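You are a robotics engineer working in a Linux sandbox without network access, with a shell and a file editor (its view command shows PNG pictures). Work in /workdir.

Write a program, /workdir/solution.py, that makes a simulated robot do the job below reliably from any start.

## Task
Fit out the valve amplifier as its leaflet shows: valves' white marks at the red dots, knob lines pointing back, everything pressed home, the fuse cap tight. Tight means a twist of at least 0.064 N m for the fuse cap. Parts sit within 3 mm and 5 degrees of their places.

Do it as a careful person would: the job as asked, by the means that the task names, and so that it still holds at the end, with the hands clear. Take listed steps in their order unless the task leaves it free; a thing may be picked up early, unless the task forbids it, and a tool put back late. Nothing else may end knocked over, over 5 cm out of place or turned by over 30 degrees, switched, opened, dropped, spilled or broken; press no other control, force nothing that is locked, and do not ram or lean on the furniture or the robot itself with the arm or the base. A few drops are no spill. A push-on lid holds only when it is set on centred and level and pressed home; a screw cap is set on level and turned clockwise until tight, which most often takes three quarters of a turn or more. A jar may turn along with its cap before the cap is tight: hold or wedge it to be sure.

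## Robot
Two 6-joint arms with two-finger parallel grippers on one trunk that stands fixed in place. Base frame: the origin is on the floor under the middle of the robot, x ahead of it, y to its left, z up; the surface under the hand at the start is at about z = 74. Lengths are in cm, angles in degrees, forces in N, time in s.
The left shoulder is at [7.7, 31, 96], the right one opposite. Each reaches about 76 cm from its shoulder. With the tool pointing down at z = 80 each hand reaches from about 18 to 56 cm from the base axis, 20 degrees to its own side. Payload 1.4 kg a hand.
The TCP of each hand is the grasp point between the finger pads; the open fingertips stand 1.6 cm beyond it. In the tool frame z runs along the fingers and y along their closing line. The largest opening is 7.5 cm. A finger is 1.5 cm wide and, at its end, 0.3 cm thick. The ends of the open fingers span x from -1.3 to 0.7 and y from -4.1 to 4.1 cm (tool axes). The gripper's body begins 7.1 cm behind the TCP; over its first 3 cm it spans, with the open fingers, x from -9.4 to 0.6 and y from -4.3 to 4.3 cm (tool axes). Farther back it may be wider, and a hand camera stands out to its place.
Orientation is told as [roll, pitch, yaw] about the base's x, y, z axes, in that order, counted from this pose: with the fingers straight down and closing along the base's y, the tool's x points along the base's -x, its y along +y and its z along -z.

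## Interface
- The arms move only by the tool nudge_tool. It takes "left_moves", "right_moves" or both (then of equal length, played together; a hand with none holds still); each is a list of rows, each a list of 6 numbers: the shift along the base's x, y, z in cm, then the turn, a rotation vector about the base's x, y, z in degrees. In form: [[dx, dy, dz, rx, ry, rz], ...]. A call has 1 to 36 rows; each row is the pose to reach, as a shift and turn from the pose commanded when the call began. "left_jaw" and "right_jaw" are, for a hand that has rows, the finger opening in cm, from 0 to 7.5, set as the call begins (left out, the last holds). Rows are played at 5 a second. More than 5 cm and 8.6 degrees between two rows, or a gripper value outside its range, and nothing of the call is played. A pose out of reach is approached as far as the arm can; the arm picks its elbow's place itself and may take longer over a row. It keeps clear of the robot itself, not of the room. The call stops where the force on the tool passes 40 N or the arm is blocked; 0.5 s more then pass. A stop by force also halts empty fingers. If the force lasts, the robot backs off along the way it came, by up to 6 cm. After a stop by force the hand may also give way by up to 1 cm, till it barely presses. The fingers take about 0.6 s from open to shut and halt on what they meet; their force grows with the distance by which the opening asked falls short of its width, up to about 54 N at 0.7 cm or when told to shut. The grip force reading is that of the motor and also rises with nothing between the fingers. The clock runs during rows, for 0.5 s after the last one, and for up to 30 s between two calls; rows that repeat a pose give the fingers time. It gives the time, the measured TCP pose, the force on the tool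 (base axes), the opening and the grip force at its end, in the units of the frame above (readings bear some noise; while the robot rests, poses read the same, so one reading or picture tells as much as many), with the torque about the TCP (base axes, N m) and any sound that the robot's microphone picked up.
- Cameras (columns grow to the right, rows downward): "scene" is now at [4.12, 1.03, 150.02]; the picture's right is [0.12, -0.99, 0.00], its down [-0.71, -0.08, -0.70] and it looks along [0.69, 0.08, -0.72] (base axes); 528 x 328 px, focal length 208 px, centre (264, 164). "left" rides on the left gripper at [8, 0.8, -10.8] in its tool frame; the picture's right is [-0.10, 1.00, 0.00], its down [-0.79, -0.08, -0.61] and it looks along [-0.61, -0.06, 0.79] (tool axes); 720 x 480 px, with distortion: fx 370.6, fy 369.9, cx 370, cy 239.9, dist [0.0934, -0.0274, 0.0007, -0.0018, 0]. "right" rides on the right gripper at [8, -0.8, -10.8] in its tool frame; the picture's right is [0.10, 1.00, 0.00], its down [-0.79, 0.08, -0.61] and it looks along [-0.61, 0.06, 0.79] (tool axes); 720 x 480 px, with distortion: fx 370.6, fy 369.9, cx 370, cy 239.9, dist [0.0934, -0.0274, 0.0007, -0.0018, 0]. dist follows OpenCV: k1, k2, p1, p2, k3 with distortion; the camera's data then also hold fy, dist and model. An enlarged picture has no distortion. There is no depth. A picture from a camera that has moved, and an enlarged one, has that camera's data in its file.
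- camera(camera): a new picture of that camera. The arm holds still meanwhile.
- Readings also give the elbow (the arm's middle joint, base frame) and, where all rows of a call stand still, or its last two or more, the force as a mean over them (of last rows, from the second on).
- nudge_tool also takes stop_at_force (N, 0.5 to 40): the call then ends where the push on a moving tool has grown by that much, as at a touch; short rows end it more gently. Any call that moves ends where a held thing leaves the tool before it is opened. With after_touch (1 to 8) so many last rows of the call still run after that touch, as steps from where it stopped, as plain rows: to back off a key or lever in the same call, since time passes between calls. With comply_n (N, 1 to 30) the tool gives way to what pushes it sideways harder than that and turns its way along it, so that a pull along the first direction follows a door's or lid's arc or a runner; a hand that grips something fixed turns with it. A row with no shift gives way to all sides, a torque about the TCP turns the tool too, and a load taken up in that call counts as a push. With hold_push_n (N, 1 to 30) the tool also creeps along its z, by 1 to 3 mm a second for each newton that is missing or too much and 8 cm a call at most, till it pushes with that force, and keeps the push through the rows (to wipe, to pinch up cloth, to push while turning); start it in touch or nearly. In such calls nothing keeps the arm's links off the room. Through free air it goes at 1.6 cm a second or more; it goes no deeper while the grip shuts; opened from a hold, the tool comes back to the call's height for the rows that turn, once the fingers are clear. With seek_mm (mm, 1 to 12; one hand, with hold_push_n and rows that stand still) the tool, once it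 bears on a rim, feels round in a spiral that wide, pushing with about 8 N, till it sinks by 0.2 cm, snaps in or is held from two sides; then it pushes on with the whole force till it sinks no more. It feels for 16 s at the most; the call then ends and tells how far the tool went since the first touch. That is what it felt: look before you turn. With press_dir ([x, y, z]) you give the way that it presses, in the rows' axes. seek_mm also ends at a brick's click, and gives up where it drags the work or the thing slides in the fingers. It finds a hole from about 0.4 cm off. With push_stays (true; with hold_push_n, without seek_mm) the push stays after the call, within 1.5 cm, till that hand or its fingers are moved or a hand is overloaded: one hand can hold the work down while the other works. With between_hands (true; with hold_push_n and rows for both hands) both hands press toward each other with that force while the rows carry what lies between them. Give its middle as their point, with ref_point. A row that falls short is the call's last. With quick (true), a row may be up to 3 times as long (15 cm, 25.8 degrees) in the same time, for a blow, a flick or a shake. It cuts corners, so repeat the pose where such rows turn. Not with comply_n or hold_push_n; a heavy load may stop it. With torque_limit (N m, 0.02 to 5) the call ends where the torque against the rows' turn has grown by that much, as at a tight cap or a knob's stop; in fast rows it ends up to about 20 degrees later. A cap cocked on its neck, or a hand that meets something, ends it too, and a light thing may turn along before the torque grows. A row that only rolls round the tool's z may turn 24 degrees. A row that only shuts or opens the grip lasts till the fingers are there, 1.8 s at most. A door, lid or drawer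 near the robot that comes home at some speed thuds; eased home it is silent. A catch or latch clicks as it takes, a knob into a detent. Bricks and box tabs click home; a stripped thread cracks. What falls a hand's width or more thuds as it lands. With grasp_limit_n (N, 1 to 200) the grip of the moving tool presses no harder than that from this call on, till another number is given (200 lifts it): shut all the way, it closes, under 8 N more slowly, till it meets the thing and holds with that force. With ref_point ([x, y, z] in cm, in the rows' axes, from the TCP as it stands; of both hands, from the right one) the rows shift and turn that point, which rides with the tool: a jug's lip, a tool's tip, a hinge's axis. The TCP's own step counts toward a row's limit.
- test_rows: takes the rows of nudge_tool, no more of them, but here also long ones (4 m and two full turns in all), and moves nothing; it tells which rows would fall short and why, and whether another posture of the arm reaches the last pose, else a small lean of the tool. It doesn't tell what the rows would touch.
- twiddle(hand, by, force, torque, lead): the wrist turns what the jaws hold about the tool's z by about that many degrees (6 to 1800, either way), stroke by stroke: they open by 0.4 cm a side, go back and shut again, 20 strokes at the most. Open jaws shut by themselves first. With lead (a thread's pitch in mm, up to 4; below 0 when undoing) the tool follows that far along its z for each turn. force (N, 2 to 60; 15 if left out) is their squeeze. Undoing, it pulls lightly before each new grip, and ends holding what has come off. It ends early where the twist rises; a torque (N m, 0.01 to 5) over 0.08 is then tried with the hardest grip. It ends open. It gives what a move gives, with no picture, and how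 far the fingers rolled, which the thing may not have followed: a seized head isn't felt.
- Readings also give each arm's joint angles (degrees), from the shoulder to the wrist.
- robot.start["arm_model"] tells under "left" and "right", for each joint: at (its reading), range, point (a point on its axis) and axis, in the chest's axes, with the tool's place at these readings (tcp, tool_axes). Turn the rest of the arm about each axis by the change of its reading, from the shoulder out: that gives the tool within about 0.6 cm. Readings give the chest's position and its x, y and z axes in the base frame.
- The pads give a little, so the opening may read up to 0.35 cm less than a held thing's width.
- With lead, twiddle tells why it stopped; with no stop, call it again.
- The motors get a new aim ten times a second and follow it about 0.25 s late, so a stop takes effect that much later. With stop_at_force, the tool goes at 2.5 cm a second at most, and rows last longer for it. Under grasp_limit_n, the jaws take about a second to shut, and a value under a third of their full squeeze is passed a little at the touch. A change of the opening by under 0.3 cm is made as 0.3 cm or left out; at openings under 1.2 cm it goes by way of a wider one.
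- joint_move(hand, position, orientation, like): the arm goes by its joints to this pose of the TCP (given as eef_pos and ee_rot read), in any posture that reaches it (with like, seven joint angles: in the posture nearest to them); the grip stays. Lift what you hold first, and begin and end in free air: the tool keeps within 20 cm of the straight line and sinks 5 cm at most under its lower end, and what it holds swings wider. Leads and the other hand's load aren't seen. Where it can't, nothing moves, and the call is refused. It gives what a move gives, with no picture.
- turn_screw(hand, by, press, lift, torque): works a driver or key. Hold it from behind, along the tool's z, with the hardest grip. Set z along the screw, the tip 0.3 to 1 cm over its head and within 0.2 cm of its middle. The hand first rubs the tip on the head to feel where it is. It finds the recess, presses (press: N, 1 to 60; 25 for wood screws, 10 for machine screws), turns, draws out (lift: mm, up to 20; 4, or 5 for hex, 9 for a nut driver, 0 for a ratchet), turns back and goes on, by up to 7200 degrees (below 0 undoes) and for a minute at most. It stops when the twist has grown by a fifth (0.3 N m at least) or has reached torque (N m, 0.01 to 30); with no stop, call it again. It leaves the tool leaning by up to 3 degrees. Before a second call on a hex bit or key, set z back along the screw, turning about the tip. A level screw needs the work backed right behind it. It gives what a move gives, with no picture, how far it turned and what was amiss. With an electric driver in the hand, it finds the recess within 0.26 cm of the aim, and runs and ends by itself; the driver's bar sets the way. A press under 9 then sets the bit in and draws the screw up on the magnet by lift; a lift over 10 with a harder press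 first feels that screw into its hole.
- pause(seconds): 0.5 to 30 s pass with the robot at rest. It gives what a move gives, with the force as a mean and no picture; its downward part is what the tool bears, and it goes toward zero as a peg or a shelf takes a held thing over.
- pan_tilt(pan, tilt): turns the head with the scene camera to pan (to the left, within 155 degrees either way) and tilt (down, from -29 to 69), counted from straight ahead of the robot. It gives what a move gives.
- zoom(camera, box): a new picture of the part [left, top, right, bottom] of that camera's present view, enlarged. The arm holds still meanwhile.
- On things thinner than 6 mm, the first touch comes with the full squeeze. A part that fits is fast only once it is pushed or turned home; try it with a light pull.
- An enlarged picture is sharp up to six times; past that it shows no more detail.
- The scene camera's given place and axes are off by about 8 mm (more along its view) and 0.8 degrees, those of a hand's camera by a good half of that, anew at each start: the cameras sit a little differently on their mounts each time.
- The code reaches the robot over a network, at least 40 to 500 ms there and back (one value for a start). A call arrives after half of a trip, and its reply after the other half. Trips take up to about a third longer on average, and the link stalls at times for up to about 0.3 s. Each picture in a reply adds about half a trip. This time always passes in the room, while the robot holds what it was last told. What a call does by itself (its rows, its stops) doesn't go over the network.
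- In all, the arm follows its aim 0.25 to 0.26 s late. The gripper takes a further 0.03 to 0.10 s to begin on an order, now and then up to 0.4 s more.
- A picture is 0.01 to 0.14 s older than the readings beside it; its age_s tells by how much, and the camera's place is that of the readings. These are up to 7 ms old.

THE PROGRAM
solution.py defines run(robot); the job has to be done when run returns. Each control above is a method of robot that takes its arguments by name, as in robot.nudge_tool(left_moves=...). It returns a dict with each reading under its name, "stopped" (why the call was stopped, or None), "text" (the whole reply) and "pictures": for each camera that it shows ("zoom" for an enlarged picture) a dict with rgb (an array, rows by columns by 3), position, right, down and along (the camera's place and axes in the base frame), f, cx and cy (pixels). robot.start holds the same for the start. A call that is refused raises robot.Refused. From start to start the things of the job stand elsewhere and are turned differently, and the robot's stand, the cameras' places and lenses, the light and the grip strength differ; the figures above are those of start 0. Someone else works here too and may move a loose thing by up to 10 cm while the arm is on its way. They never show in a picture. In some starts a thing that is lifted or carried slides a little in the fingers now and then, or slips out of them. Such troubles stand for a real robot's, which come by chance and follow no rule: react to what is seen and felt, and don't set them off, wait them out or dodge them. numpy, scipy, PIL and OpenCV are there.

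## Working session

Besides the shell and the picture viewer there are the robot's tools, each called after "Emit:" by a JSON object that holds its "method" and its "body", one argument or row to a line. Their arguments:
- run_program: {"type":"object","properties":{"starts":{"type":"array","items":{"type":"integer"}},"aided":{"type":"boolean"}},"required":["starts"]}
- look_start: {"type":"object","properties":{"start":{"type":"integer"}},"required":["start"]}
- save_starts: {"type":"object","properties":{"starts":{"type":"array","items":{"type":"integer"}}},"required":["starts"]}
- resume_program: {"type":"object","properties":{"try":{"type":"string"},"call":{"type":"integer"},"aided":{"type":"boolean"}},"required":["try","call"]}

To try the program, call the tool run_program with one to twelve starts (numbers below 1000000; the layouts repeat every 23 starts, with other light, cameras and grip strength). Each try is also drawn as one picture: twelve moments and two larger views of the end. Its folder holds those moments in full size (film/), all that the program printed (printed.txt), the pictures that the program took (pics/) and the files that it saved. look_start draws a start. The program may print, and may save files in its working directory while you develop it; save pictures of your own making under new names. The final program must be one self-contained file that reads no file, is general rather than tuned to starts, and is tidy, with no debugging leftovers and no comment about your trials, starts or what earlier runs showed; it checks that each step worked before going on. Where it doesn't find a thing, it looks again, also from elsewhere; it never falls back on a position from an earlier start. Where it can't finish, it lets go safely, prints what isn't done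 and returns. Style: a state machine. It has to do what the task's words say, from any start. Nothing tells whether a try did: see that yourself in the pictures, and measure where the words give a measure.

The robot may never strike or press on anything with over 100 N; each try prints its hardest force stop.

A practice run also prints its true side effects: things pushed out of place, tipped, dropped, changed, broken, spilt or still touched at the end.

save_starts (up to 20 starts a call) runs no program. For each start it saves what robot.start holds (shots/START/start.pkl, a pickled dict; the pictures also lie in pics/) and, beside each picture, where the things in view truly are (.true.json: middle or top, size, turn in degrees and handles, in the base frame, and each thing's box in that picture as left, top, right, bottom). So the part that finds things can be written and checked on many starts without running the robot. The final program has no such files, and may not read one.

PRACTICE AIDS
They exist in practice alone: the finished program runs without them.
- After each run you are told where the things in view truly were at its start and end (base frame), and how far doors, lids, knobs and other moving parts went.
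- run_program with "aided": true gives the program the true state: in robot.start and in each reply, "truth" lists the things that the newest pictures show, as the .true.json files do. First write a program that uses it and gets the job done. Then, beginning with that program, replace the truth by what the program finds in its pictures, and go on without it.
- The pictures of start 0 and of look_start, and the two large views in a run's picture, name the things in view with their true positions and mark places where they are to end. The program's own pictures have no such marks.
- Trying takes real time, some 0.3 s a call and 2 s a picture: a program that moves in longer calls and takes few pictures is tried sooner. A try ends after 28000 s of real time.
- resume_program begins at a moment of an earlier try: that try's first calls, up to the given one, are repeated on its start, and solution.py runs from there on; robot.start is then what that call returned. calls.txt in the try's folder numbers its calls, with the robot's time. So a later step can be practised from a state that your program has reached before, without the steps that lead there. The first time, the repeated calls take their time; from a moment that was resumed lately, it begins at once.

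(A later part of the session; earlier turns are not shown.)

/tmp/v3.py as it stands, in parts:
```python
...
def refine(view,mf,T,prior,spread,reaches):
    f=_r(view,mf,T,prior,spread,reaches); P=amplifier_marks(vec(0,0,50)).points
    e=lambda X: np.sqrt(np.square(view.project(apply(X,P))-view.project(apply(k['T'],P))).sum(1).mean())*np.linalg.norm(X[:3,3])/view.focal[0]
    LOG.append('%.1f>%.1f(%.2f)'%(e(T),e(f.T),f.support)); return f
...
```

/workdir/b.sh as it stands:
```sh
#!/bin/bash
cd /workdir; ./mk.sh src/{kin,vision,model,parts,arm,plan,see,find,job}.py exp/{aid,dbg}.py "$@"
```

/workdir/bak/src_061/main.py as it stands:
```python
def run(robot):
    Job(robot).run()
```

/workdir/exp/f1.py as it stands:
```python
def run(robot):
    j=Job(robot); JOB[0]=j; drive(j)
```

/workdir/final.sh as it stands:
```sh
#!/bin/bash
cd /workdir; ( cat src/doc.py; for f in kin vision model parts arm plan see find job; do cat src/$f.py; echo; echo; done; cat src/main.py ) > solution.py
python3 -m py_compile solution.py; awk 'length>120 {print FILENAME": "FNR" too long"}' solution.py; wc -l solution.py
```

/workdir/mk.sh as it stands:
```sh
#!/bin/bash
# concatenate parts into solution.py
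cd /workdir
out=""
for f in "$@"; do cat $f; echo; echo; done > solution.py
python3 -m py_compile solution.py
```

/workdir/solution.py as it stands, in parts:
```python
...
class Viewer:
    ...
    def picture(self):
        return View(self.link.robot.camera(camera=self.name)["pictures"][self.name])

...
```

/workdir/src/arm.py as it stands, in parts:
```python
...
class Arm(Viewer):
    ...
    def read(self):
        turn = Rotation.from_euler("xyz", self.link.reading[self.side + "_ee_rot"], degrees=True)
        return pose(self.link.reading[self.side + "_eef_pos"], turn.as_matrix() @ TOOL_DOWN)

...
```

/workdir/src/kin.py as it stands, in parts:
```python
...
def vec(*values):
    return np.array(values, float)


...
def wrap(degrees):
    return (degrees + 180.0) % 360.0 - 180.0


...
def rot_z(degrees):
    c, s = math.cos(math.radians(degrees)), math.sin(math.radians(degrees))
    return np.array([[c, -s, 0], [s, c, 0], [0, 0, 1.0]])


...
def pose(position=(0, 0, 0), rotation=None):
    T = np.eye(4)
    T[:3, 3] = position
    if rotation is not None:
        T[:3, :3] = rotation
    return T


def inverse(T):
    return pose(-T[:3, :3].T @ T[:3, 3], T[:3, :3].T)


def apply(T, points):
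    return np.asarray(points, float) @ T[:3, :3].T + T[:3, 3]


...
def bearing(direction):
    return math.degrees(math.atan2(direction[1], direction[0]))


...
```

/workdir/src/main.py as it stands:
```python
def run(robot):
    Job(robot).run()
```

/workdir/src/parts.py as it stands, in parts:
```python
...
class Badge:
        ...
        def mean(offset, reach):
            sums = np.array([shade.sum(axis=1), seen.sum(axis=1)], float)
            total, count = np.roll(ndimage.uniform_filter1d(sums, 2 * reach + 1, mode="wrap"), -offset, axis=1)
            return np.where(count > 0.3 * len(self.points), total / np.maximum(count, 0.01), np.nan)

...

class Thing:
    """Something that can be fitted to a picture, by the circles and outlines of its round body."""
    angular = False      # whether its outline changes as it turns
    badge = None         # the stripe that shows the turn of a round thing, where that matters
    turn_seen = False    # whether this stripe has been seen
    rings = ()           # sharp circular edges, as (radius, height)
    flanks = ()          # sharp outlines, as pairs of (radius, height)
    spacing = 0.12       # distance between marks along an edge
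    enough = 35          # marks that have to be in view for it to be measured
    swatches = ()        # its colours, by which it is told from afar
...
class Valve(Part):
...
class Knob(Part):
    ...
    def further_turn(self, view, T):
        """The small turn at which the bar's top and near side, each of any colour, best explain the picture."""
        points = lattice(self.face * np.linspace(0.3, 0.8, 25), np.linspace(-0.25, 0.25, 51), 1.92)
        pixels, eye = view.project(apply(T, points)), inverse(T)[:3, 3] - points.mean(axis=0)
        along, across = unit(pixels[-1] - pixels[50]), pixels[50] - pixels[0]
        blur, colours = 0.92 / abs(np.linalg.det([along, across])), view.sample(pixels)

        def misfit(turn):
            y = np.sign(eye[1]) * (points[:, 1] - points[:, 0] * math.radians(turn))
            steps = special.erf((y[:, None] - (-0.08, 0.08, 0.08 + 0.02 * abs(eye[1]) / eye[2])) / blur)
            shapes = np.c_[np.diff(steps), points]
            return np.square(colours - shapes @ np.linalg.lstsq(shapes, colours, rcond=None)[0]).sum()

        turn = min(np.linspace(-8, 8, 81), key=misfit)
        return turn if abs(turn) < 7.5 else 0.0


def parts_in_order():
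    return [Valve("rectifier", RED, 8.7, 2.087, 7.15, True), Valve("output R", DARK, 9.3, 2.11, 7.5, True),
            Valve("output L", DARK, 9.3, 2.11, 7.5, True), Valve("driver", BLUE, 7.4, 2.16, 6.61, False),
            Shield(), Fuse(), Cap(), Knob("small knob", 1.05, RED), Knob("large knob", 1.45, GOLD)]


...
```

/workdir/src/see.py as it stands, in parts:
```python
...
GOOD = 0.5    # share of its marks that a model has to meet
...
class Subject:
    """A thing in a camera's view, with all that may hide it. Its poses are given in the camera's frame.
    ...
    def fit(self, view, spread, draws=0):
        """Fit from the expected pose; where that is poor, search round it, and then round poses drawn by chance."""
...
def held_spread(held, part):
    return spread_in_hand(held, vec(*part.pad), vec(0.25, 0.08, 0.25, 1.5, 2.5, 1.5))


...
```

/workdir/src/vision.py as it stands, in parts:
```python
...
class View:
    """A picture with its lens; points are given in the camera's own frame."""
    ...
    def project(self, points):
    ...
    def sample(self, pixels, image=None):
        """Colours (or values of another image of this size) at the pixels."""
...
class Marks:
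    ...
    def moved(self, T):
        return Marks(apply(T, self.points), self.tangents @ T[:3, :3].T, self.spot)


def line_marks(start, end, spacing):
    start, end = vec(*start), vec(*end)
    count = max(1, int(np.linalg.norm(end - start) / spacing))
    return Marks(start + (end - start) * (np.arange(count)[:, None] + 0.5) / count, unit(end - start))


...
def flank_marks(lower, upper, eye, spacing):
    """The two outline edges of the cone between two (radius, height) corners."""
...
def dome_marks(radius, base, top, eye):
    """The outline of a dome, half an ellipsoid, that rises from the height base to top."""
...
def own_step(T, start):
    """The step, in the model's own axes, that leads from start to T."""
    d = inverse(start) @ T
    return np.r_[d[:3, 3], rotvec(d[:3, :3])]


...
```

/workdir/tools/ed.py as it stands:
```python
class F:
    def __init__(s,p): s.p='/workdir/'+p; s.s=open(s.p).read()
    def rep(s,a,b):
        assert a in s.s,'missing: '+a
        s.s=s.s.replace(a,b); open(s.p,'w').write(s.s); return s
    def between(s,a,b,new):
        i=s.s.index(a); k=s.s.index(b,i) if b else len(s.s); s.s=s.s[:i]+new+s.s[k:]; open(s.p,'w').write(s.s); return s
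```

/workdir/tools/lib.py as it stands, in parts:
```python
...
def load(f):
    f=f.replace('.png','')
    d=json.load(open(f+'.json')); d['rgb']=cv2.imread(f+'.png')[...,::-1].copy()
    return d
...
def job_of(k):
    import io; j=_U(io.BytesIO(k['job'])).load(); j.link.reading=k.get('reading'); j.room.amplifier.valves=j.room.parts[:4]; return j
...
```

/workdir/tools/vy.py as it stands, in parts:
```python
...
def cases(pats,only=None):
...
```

View /workdir/view/a.png

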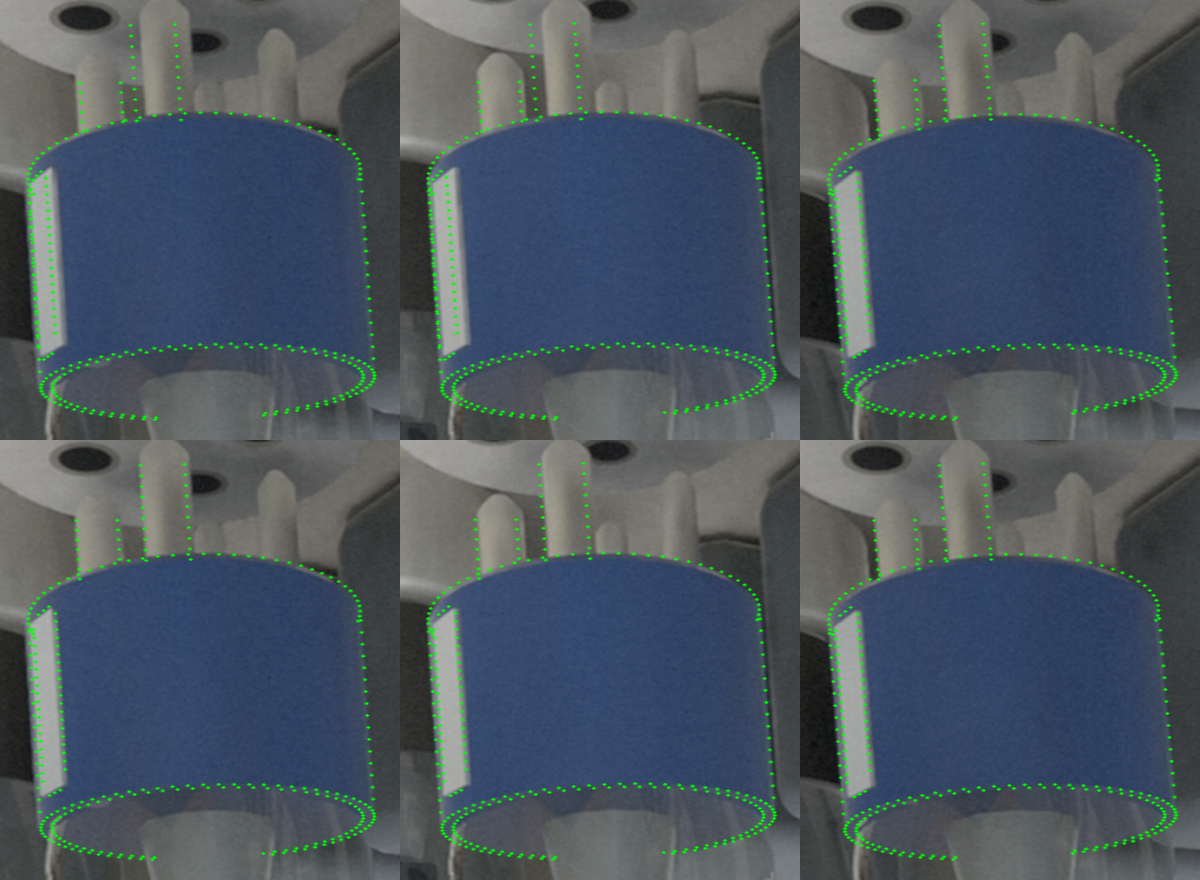

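```bash
cd /workdir && cat > /tmp/t.py <<'EOF'
exec(open('/workdir/tools/vy.py').read().split("if __name__")[0])
C=pickle.load(open('/tmp/vy.pkl','rb'))
if not os.path.exists('/tmp/vy2.pkl'):
    pickle.dump([c for c in cases(['057','065']) ],open('/tmp/vy2.pkl','wb'))
C2=[c for c in pickle.load(open('/tmp/vy2.pkl','rb')) if not any(c[0]==d[0] and c[1]['ns']==d[1]['ns'] for d in C)]
def trial(c,turns):
    run,k,f,e=c; j=job_of(k); arm=j.arms[k['side']=='right']; part=[p for p in j.room.parts if p.name==k['name']][0]; view=View(load(f))
    expected,spread=inverse(arm.mount)@arm.held,held_spread(arm.held,part)
    subject=Subject(part,expected,arm,j.room); fit=subject.fit(view,spread)
    if fit.support<GOOD: return [np.nan]*len(turns)
    out=[]
    for ts in turns:
        fits=[refine(view,subject.marks,fit.T@t,expected@t,spread,(0.04,0.025,0.025)) for t in [pose(rotation=rot_z(a)) for a in ts]]
        T=max(fits,key=lambda f:f.support).T@subject.spin
        out.append(e+own_step(T,k['T'])[5])
    return out
turns=[(0,),(0,-4,4),(0,-3,3,-6,6),(0,-2.5,2.5,-5,5)]
for name,S in (('side',C),('rest',C2)):
    R=np.array([trial(c,turns) for c in S]); R=R[~np.isnan(R[:,0])]
    print(name,len(R),'rms',np.sqrt((R**2).mean(0)),'max',abs(R).max(0))
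    if name=='side': print(np.round(R.T,1))
EOF
time python3 /tmp/t.py
```

```text
side 33 rms [2.87 1.67 3.57 3.24] max [ 6.28  6.28 14.47 13.39]
[[ 3.6  2.8  0.   3.4  0.2  0.8  0.2  2.6  0.4  0.1 -1.4 -1.3 -1.6 -0.4  0.6  0.5 -0.2 -0.7 -1.5 -0.4  1.2 -1.2 -1.8  0.2  2.9  5.8  5.4  6.1  5.4  6.3  5.6  2.7  0.2]
 [ 3.6 -0.3  0.   0.3  0.2  0.8  0.2  2.6  0.4  0.1  0.9  0.8 -1.6 -0.4  0.6  0.5 -0.2 -0.7 -1.5 -0.4  1.2  1.2  0.5  0.2  2.9  0.9  1.2  1.7 -0.1  6.3 -0.5  2.7  0.2]
 [-0.5  2.8  0.   0.1  0.2  0.8  0.5 -0.2  0.4  0.1  0.8  0.8  0.5 -0.3  0.6  0.5  0.5  0.9 -1.5 -0.6  1.2  0.9  0.4  0.2  2.9  1.  -0.2 13.6 -0.3 14.5 -0.6 -0.6  0.2]
 [-0.7 -0.4 -0.   0.2  0.2  0.8  0.4 -0.2  0.4  0.3  0.8  0.8  0.5 -0.3  0.6  0.5  0.4  0.8 -1.5 -0.5  1.2  0.8  0.7  0.2  0.7 10.3  1.1 13.4  1.   6.3  0.6  2.7  0.2]]
rest 139 rms [0.4  0.4  0.4  0.41] max [1.08 1.08 1.08 1.08]
real	1m8.716s
user	1m7.691s
sys	0m0.359s
```

```bash
cd /workdir && cat > /tmp/t2.py <<'EOF'
exec(open('/tmp/t.py').read().split("turns=[(0,)")[0])
old=Valve.details
def mk(limit):
    def details(self, eye):
        marks = dome_marks(*self.glass[-1], self.body.top, eye)
        for side in (-1, 1):
            if side * eye[1] > -limit * math.hypot(eye[0], eye[1]):
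                marks += line_marks((-1.474, side * 0.21, 0.25), (-1.474, side * 0.21, 1.85), 0.08)
            pin = vec(-0.6, side * 0.595, 0)
            marks += flank_marks((0.184, -1.27), (0.184, 0), eye - pin, 0.1).moved(pose(pin))
        for z in (0.18, self.collar - 0.18):
            marks += line_marks((-1.474, -0.15, z), (-1.474, 0.15, z), 0.08)
        return marks
    return details
turns=[(0,),(0,-4,4),(0,-3,3,-6,6)]
spun=Subject.spun
for name,det,sp in (('drop',mk(0.7),spun),('nospin',old,lambda s,v,f,sp:f),('both',mk(0.7),lambda s,v,f,sp:f)):
    Valve.details=det; Subject.spun=sp
    R=np.array([trial(c,turns) for c in C]); R=R[~np.isnan(R[:,0])]
    print(name,len(R),'rms',np.sqrt((R**2).mean(0)),'max',abs(R).max(0)); print(np.round(R.T,1))
EOF
time python3 /tmp/t2.py
```

```text
drop 33 rms [4.09 2.39 2.92] max [ 7.36 10.91 15.19]
[[ 6.7  6.2  0.2 -1.   0.1  1.3  0.5  1.9 -1.5 -1.6  2.6 -1.3 -1.6 -1.9  0.7  1.6  1.3 -0.4 -1.9 -0.4  6.  -0.3  1.4  0.2  5.1  5.8  7.2  6.9  6.7  7.4  6.8  6.3  7.2]
 [10.9  1.4  0.2 -1.   0.1 -0.5  0.5 -0.1 -1.5 -1.6  0.2 -1.3 -1.6 -1.9  0.7  1.6 -0.8 -0.4 -1.9 -0.4  2.3 -0.3 -0.9  0.2  0.9 -0.2  1.7  1.7  2.3  2.7  2.3  2.7  2.7]
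 [-0.6  1.6  0.2 -1.   0.1 -0.4  0.5 -0.1  0.5 -1.7  0.4 -1.3 -1.6 -1.9 -0.7 -0.2 -0.6 -1.6 -1.9 -0.4  2.4 -0.3 -0.8  0.2 -1.4 -0.3  1.8  1.5  2.5 15.2  2.4 -1.1  1. ]]
nospin 33 rms [2.58 2.01 2.97] max [ 6.72  6.95 14.47]
[[ 3.6  2.8  0.   3.4  0.2  0.8  0.2 -0.2  0.4  0.1 -1.4 -1.3 -1.6 -0.4 -0.6  0.5 -0.2 -0.7 -1.5 -0.4  1.2 -1.2 -1.8 -2.  -1.6  1.1  5.4  1.9  6.7  6.3  6.2  2.7  0. ]
 [ 3.6 -0.3  0.   0.3  0.2  0.8  0.2 -0.2  0.4  0.1  0.9  0.8 -1.6 -0.4 -0.6  0.5 -0.2 -0.7 -1.5 -0.4  1.2  1.2  0.5  0.4  2.5  1.1  1.2  7.   1.8  6.3  0.9  2.7  0. ]
 [-0.5  2.8  0.   0.1  0.2  0.8  0.5  2.8  0.4  0.1  0.8  0.8  0.5 -0.3  0.7  0.5  0.5  0.9 -1.5 -0.6  1.2  0.9  0.4 -2.   2.8 -0.3 -0.2  6.6  0.5 14.5 -0.4 -0.6  0. ]]
both 33 rms [2.22 2.41 2.21] max [ 7.57 10.97 10.68]
[[ 1.   1.7  0.2  7.6  0.1 -0.2 -1.  -0.2 -1.5 -1.6 -0.2 -1.3 -1.6 -1.9 -0.6 -0.  -0.4 -1.6 -1.9 -0.4  0.6 -0.3 -0.8 -1.7 -1.4  1.7  2.3  1.9  2.8  2.9  2.4  6.3  1.1]
 [-0.   1.7  0.2 11.   0.1 -0.2 -1.  -0.2 -1.5 -1.6  2.2 -1.3 -1.6 -1.9 -0.6 -0.  -0.4 -1.6 -1.9 -0.4  0.6 -0.3 -0.8 -1.7 -1.4  1.7 -0.1  1.9  2.8  2.9  2.4  2.7  1.1]
 [ 0.1  1.7  0.2 10.7  0.1 -0.2 -1.  -0.2  0.5 -1.7  2.1 -1.3 -1.6 -1.9 -0.6 -0.  -0.4 -1.6 -1.9 -0.4  0.6 -0.3 -0.8 -1.7 -1.4 -0.3  0.   1.9  2.1  1.5  1.3 -1.1  1.1]]
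real	0m25.356s
user	0m25.328s
sys	0m0.168s
```

```bash
cd /workdir && cat > /tmp/t3.py <<'EOF'
exec(open('/tmp/t.py').read().split("def trial")[0])
def ft(self,view,T,lim,half,r):
    angles=np.arange(-25,25.1,0.5)
    angles=angles[np.abs(wrap(angles+180-bearing(inverse(T)[:3,3])))<lim]
    pts=self.badge.points*(r/1.48,1,1)
    colours=view.sample(view.project(apply(T,np.array([pts@rot_z(a).T for a in angles])))).mean(axis=1)
    def misfit(turn):
        shapes=np.c_[special.erf(half-np.abs(angles-turn)),np.vander(angles,2)]
        return np.square(colours-shapes@np.linalg.lstsq(shapes,colours,rcond=None)[0]).sum()
    return min(np.linspace(-8,8,81),key=misfit)
P={p.name:p for p in parts_in_order()}
opts=[(70,8.2,1.48),(65,8.2,1.48),(75,8.2,1.48),(70,8.2,1.46),(70,8.6,1.47)]
for name,S in (('side',C),('rest',C2)):
    S=[c for c in S if c[1]['support']>GOOD]
    R=np.array([[e]+[e+ft(P[k['name']],v,k['T'],*o) for o in opts] for run,k,f,e in S for v in [View(load(f))]])
    print(name,len(R),'mean',R.mean(0),'rms',np.sqrt((R**2).mean(0)),'max',abs(R).max(0))
    if name=='side': print(np.round(R.T[:2],1))
EOF
time python3 /tmp/t3.py
```

```text
side 33 mean [1.45 0.72 0.57 0.87 1.97 1.55] rms [2.91 1.1  0.95 1.27 2.14 1.83] max [6.28 2.48 2.48 3.08 4.28 4.08]
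[[ 4.1  2.9  0.4  3.9  0.2  0.8  0.2  2.6  0.4  0.1 -1.4 -1.3 -1.6 -0.4  0.6  0.5 -0.2 -0.7 -1.5 -0.4  1.2 -1.2 -1.8  0.2  2.9  5.8  5.4  6.1  5.4  6.3  5.6  2.7  0.2]
 [ 1.7  2.1  0.8  2.5  0.4  1.2  0.6  2.2  0.4  0.1  1.   0.5  0.2 -0.   1.   0.7 -0.  -0.5 -0.7 -0.2  1.4  0.6  0.4  0.2  0.7  1.4  0.4  1.5 -0.4  2.5 -0.6  1.3  0.4]]
rest 139 mean [-0.17 -0.17 -0.18 -0.17 -0.27 -0.25] rms [0.4  0.45 0.46 0.44 0.79 0.62] max [1.08 1.4  1.4  1.4  2.8  2.2 ]
real	0m4.584s
user	0m4.641s
sys	0m0.092s
```

```bash
cd /workdir && cat > /tmp/e3.py <<'EOF'
exec(open('tools/ed.py').read())
p=F('src/parts.py')
p.rep('''class Thing:
''','''def likeliest_turn(colours, patterns):
    """The small turn at which a mix of the patterns that this turn gives best explains the colours."""

    def misfit(turn):
        shapes = patterns(turn)
        return np.square(colours - shapes @ np.linalg.lstsq(shapes, colours, rcond=None)[0]).sum()

    turn = min(np.linspace(-8, 8, 81), key=misfit)
    return turn if abs(turn) < 7.5 else 0.0


class Thing:
''')
p.between('''        def misfit(turn):
            y = np.sign''','''def parts_in_order''','''        def patterns(turn):
            y = np.sign(eye[1]) * (points[:, 1] - points[:, 0] * math.radians(turn))
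            steps = special.erf((y[:, None] - (-0.08, 0.08, 0.08 + 0.02 * abs(eye[1]) / eye[2])) / blur)
            return np.c_[np.diff(steps), points]

        return likeliest_turn(colours, patterns)


''')
p.rep('''        """The small turn at which the bar's top and near side, each of any colour, best explain the picture."""
''','''        """The turn is told by the bar's top and near side, each of any colour."""
''')
p.rep('''            marks += line_marks((-1.474, -0.15, z), (-1.474, 0.15, z), 0.08)
        return marks
''','''            marks += line_marks((-1.474, -0.15, z), (-1.474, 0.15, z), 0.08)
        return marks

    def further_turn(self, view, T):
        """The turn is told by the stripe's white, as seen from the side its edges mingle with the collar's outline."""
        facing = np.clip(wrap(bearing(inverse(T)[:3, 3]) - 180), -70, 70)
        angles = np.arange(max(-25, facing - 65), min(25, facing + 65), 0.5)
        points = np.array([self.badge.points @ rot_z(angle).T for angle in angles])
        colours, shading = view.sample(view.project(apply(T, points))).mean(axis=1), np.vander(angles, 2)
        return likeliest_turn(colours, lambda turn: np.c_[special.erf(self.badge.half - abs(angles - turn)), shading])
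''')
EOF
python3 /tmp/e3.py; cat > /tmp/t4.py <<'EOF'
exec(open('/tmp/t.py').read().split("def trial")[0])
P={p.name:p for p in parts_in_order()}
for name,S in (('side',C),('rest',C2)):
    S=[c for c in S if c[1]['support']>GOOD]
    R=np.array([[e,e+P[k['name']].further_turn(View(load(f)),k['T'])] for run,k,f,e in S])
    print(name,len(R),'mean',R.mean(0),'rms',np.sqrt((R**2).mean(0)),'max',abs(R).max(0))
EOF
python3 /tmp/t4.py; ./final.sh; diff bak/final_061.py solution.py; cp bak/final_061.py solution.py
```

```text
side 33 mean [1.45 0.46] rms [2.91 0.87] max [6.28 2.28]
rest 139 mean [-0.17 -0.17] rms [0.4  0.45] max [1.08 1.4 ]
2438 solution.py
644a645,655
> def likeliest_turn(colours, patterns):
>     """The small turn at which a mix of the patterns that this turn gives best explains the colours."""
> 
>     def misfit(turn):
>         shapes = patterns(turn)
>         return np.square(colours - shapes @ np.linalg.lstsq(shapes, colours, rcond=None)[0]).sum()
> 
>     turn = min(np.linspace(-8, 8, 81), key=misfit)
>     return turn if abs(turn) < 7.5 else 0.0
> 
> 
818a830,837
>     def further_turn(self, view, T):
>         """The turn is told by the stripe's white, as seen from the side its edges mingle with the collar's outline."""
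>         facing = np.clip(wrap(bearing(inverse(T)[:3, 3]) - 180), -70, 70)
>         angles = np.arange(max(-25, facing - 65), min(25, facing + 65), 0.5)
>         points = np.array([self.badge.points @ rot_z(angle).T for angle in angles])
>         colours, shading = view.sample(view.project(apply(T, points))).mean(axis=1), np.vander(angles, 2)
>         return likeliest_turn(colours, lambda turn: np.c_[special.erf(self.badge.half - abs(angles - turn)), shading])
> 
870c889
<         """The small turn at which the bar's top and near side, each of any colour, best explain the picture."""
---
>         """The turn is told by the bar's top and near side, each of any colour."""
876c895
<         def misfit(turn):
---
>         def patterns(turn):
879,880c898
<             shapes = np.c_[np.diff(steps), points]
<             return np.square(colours - shapes @ np.linalg.lstsq(shapes, colours, rcond=None)[0]).sum()
---
>             return np.c_[np.diff(steps), points]
882,883c900
<         turn = min(np.linspace(-8, 8, 81), key=misfit)
<         return turn if abs(turn) < 7.5 else 0.0
---
>         return likeliest_turn(colours, patterns)
```

```bash
cd /workdir; ./b.sh exp/f1.py
```

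```text
(no output)
```

Emit:
{"method": "run_program", "body": {
  "starts": [77702,125],
  "aided": true
}}

```text
start 77702: the program ran to its end; ended at 802 s after 547 calls; force stops 0; side effects: none; picture: runs/066_start77702/film.png
truly, at the start (base frame, cm): small driver valve middle [39.4, -22.9, 79.0], turned -64.0 degrees; black output valve middle [41.8, -16.1, 79.9], turned -79.0 degrees; black output valve middle [46.2, -25.3, 79.9], turned -149.0 degrees; red rectifier valve middle [48.6, -18.5, 79.6], turned -129.0 degrees; valve shield middle [63.6, 20.5, 78.8], turned -89.0 degrees; fuse cap middle [40.5, 25.4, 75.1], turned -64.0 degrees; large knob middle [41.4, 18.9, 74.9], turned -8.0 degrees; small knob middle [58.8, -29.7, 74.9], turned -92.0 degrees; valve amplifier middle [54.0, 2.0, 79.7], turned -90.0 degrees; black key middle [48.2, 34.0, 75.3], turned -89.0 degrees; valve block middle [44.0, -20.7, 75.0], turned -109.0 degrees; white f key middle [50.7, 39.0, 74.8], turned -91.0 degrees; black key middle [60.0, 34.0, 75.3], turned -88.0 degrees
truly, at the end (base frame, cm): black output valve middle [53.8, -1.1, 84.9], turned -90.0 degrees; black output valve middle [53.8, 4.7, 84.9], turned -90.0 degrees; red rectifier valve middle [53.8, -6.9, 84.6], turned -90.0 degrees; valve shield middle [53.8, 10.8, 84.0], turned -83.0 degrees; fuse cap middle [48.0, -6.5, 81.6], turned -69.0 degrees; large knob middle [48.0, 2.0, 80.4], turned -90.0 degrees; small knob middle [48.0, 8.2, 80.4], turned -90.0 degrees; black key middle [48.2, 34.0, 75.3], turned -89.0 degrees; white f key middle [50.7, 39.0, 74.8], turned -91.0 degrees; white high c key middle [50.7, 44.4, 74.8], turned -91.0 degrees; white d key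 middle [50.7, 49.8, 74.8], turned -92.0 degrees; white a key middle [50.7, 55.2, 74.8], turned -92.0 degrees; valve block middle [43.9, -20.6, 75.0], turned -110.0 degrees; black key middle [60.0, 34.0, 75.3], turned -88.0 degrees; fuse block middle [57.4, 24.8, 74.8], turned -91.0 degrees
All parts are fitted.

start 125: the program ran to its end; ended at 807 s after 567 calls; force stops 0; side effects: none; picture: runs/066_start125/film.png
truly, at the start (base frame, cm): glass fuse middle [28.0, 55.9, 76.0], turned -26.0 degrees; small driver valve middle [61.1, 22.0, 79.0], turned -11.0 degrees; black output valve middle [57.0, 28.0, 79.9], turned -26.0 degrees; black output valve middle [67.0, 26.1, 79.9], turned -96.0 degrees; red rectifier valve middle [63.0, 32.0, 79.6], turned -76.0 degrees; valve shield middle [33.9, 60.6, 78.8], turned -31.0 degrees; small knob middle [46.2, 9.8, 74.9], turned -61.0 degrees; valve amplifier middle [36.8, 39.6, 79.7], turned -45.0 degrees; fuse block middle [28.0, 55.9, 74.8], turned -26.0 degrees; valve block middle [62.0, 27.0, 75.0], turned -56.0 degrees; amplifier leaflet middle [62.6, 54.4, 87.3], turned -44.0 degrees; white f key middle [8.3, 63.4, 74.8], turned -46.0 degrees
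truly, at the end (base frame, cm): black output valve middle [38.8, 37.3, 84.9], turned -45.0 degrees; black output valve middle [34.7, 41.3, 84.9], turned -45.0 degrees; red rectifier valve middle [42.9, 33.1, 84.6], turned -45.0 degrees; valve shield middle [30.4, 45.7, 84.0], turned -38.0 degrees; fuse cap middle [38.5, 29.3, 81.6], turned -35.0 degrees; large knob middle [32.5, 35.4, 80.4], turned -45.0 degrees; small knob middle [28.1, 39.7, 80.4], turned -44.0 degrees; white f key middle [8.3, 63.4, 74.8], turned -46.0 degrees; white high c key middle [4.5, 67.2, 74.8], turned -46.0 degrees; black key middle [18.4, 66.5, 75.3], turned -43.0 degrees; white d key middle [0.6, 71.1, 74.8], turned -47.0 degrees; fuse block middle [27.9, 56.0, 74.8], turned -26.0 degrees; white a key middle [-3.2, 74.9, 74.8], turned -47.0 degrees; valve amplifier middle [36.8, 39.6, 79.7], turned -45.0 degrees
All parts are fitted.
```

```bash
cd /workdir && ./final.sh; python3 tools/sum.py 066 | cut -c1-220 | head; python3 tools/vyaw.py 066 | cut -c1-200
```

```text
2438 solution.py
066_start125 looks 5  | rectifier insp1 | output R pr1 | output L pr1 | driver pr1 | small knob pr1 | large knob pr1 aside1 | cap 10 0.06 0.09 0.47 0.47
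066_start77702 looks 0  | rectifier insp1 | cap 12 0.06 0.08 0.39 0.35
('driver', 'left', -50.0) 2 prior 2.3±0.9  held 0.3±0.5 max 0.8  misses 0
('output L', 'left', 0.0) 1 prior 0.4±0.0  held -0.1±0.0 max 0.1  misses 0
('output L', 'right', 0.0) 1 prior -0.2±0.0  held -0.2±0.0 max 0.2  misses 0
('output R', 'left', -20.0) 1 prior -0.8±0.0  held -0.4±0.0 max 0.4  misses 0
('output R', 'right', 0.0) 1 prior -0.5±0.0  held 0.1±0.0 max 0.1  misses 0
('rectifier', 'left', -10.0) 1 prior -0.1±0.0  held 0.0±0.0 max 0.0  misses 0
('rectifier', 'right', 20.0) 1 prior 0.2±0.0  held -0.0±0.0 max 0.0  misses 0
[]
[(3.2, -0.2, '066_start125'), (1.4, 0.8, '6_start77702')]
```

```bash
cd /workdir && cp solution.py bak/final_067.py && wc -l solution.py && python -c "import ast,sys; ast.parse(open('solution.py').read()); print('ok')" && diff <(cat bak/final_061.py) solution.py | head -120
```

```text
2438 solution.py
ok
644a645,655
> def likeliest_turn(colours, patterns):
>     """The small turn at which a mix of the patterns that this turn gives best explains the colours."""
> 
>     def misfit(turn):
>         shapes = patterns(turn)
>         return np.square(colours - shapes @ np.linalg.lstsq(shapes, colours, rcond=None)[0]).sum()
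> 
>     turn = min(np.linspace(-8, 8, 81), key=misfit)
>     return turn if abs(turn) < 7.5 else 0.0
> 
> 
818a830,837
>     def further_turn(self, view, T):
>         """The turn is told by the stripe's white, as seen from the side its edges mingle with the collar's outline."""
>         facing = np.clip(wrap(bearing(inverse(T)[:3, 3]) - 180), -70, 70)
>         angles = np.arange(max(-25, facing - 65), min(25, facing + 65), 0.5)
>         points = np.array([self.badge.points @ rot_z(angle).T for angle in angles])
>         colours, shading = view.sample(view.project(apply(T, points))).mean(axis=1), np.vander(angles, 2)
>         return likeliest_turn(colours, lambda turn: np.c_[special.erf(self.badge.half - abs(angles - turn)), shading])
> 
870c889
<         """The small turn at which the bar's top and near side, each of any colour, best explain the picture."""
---
>         """The turn is told by the bar's top and near side, each of any colour."""
876c895
<         def misfit(turn):
---
>         def patterns(turn):
879,880c898
<             shapes = np.c_[np.diff(steps), points]
<             return np.square(colours - shapes @ np.linalg.lstsq(shapes, colours, rcond=None)[0]).sum()
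---
>             return np.c_[np.diff(steps), points]
882,883c900
<         turn = min(np.linspace(-8, 8, 81), key=misfit)
<         return turn if abs(turn) < 7.5 else 0.0
---
>         return likeliest_turn(colours, patterns)
```

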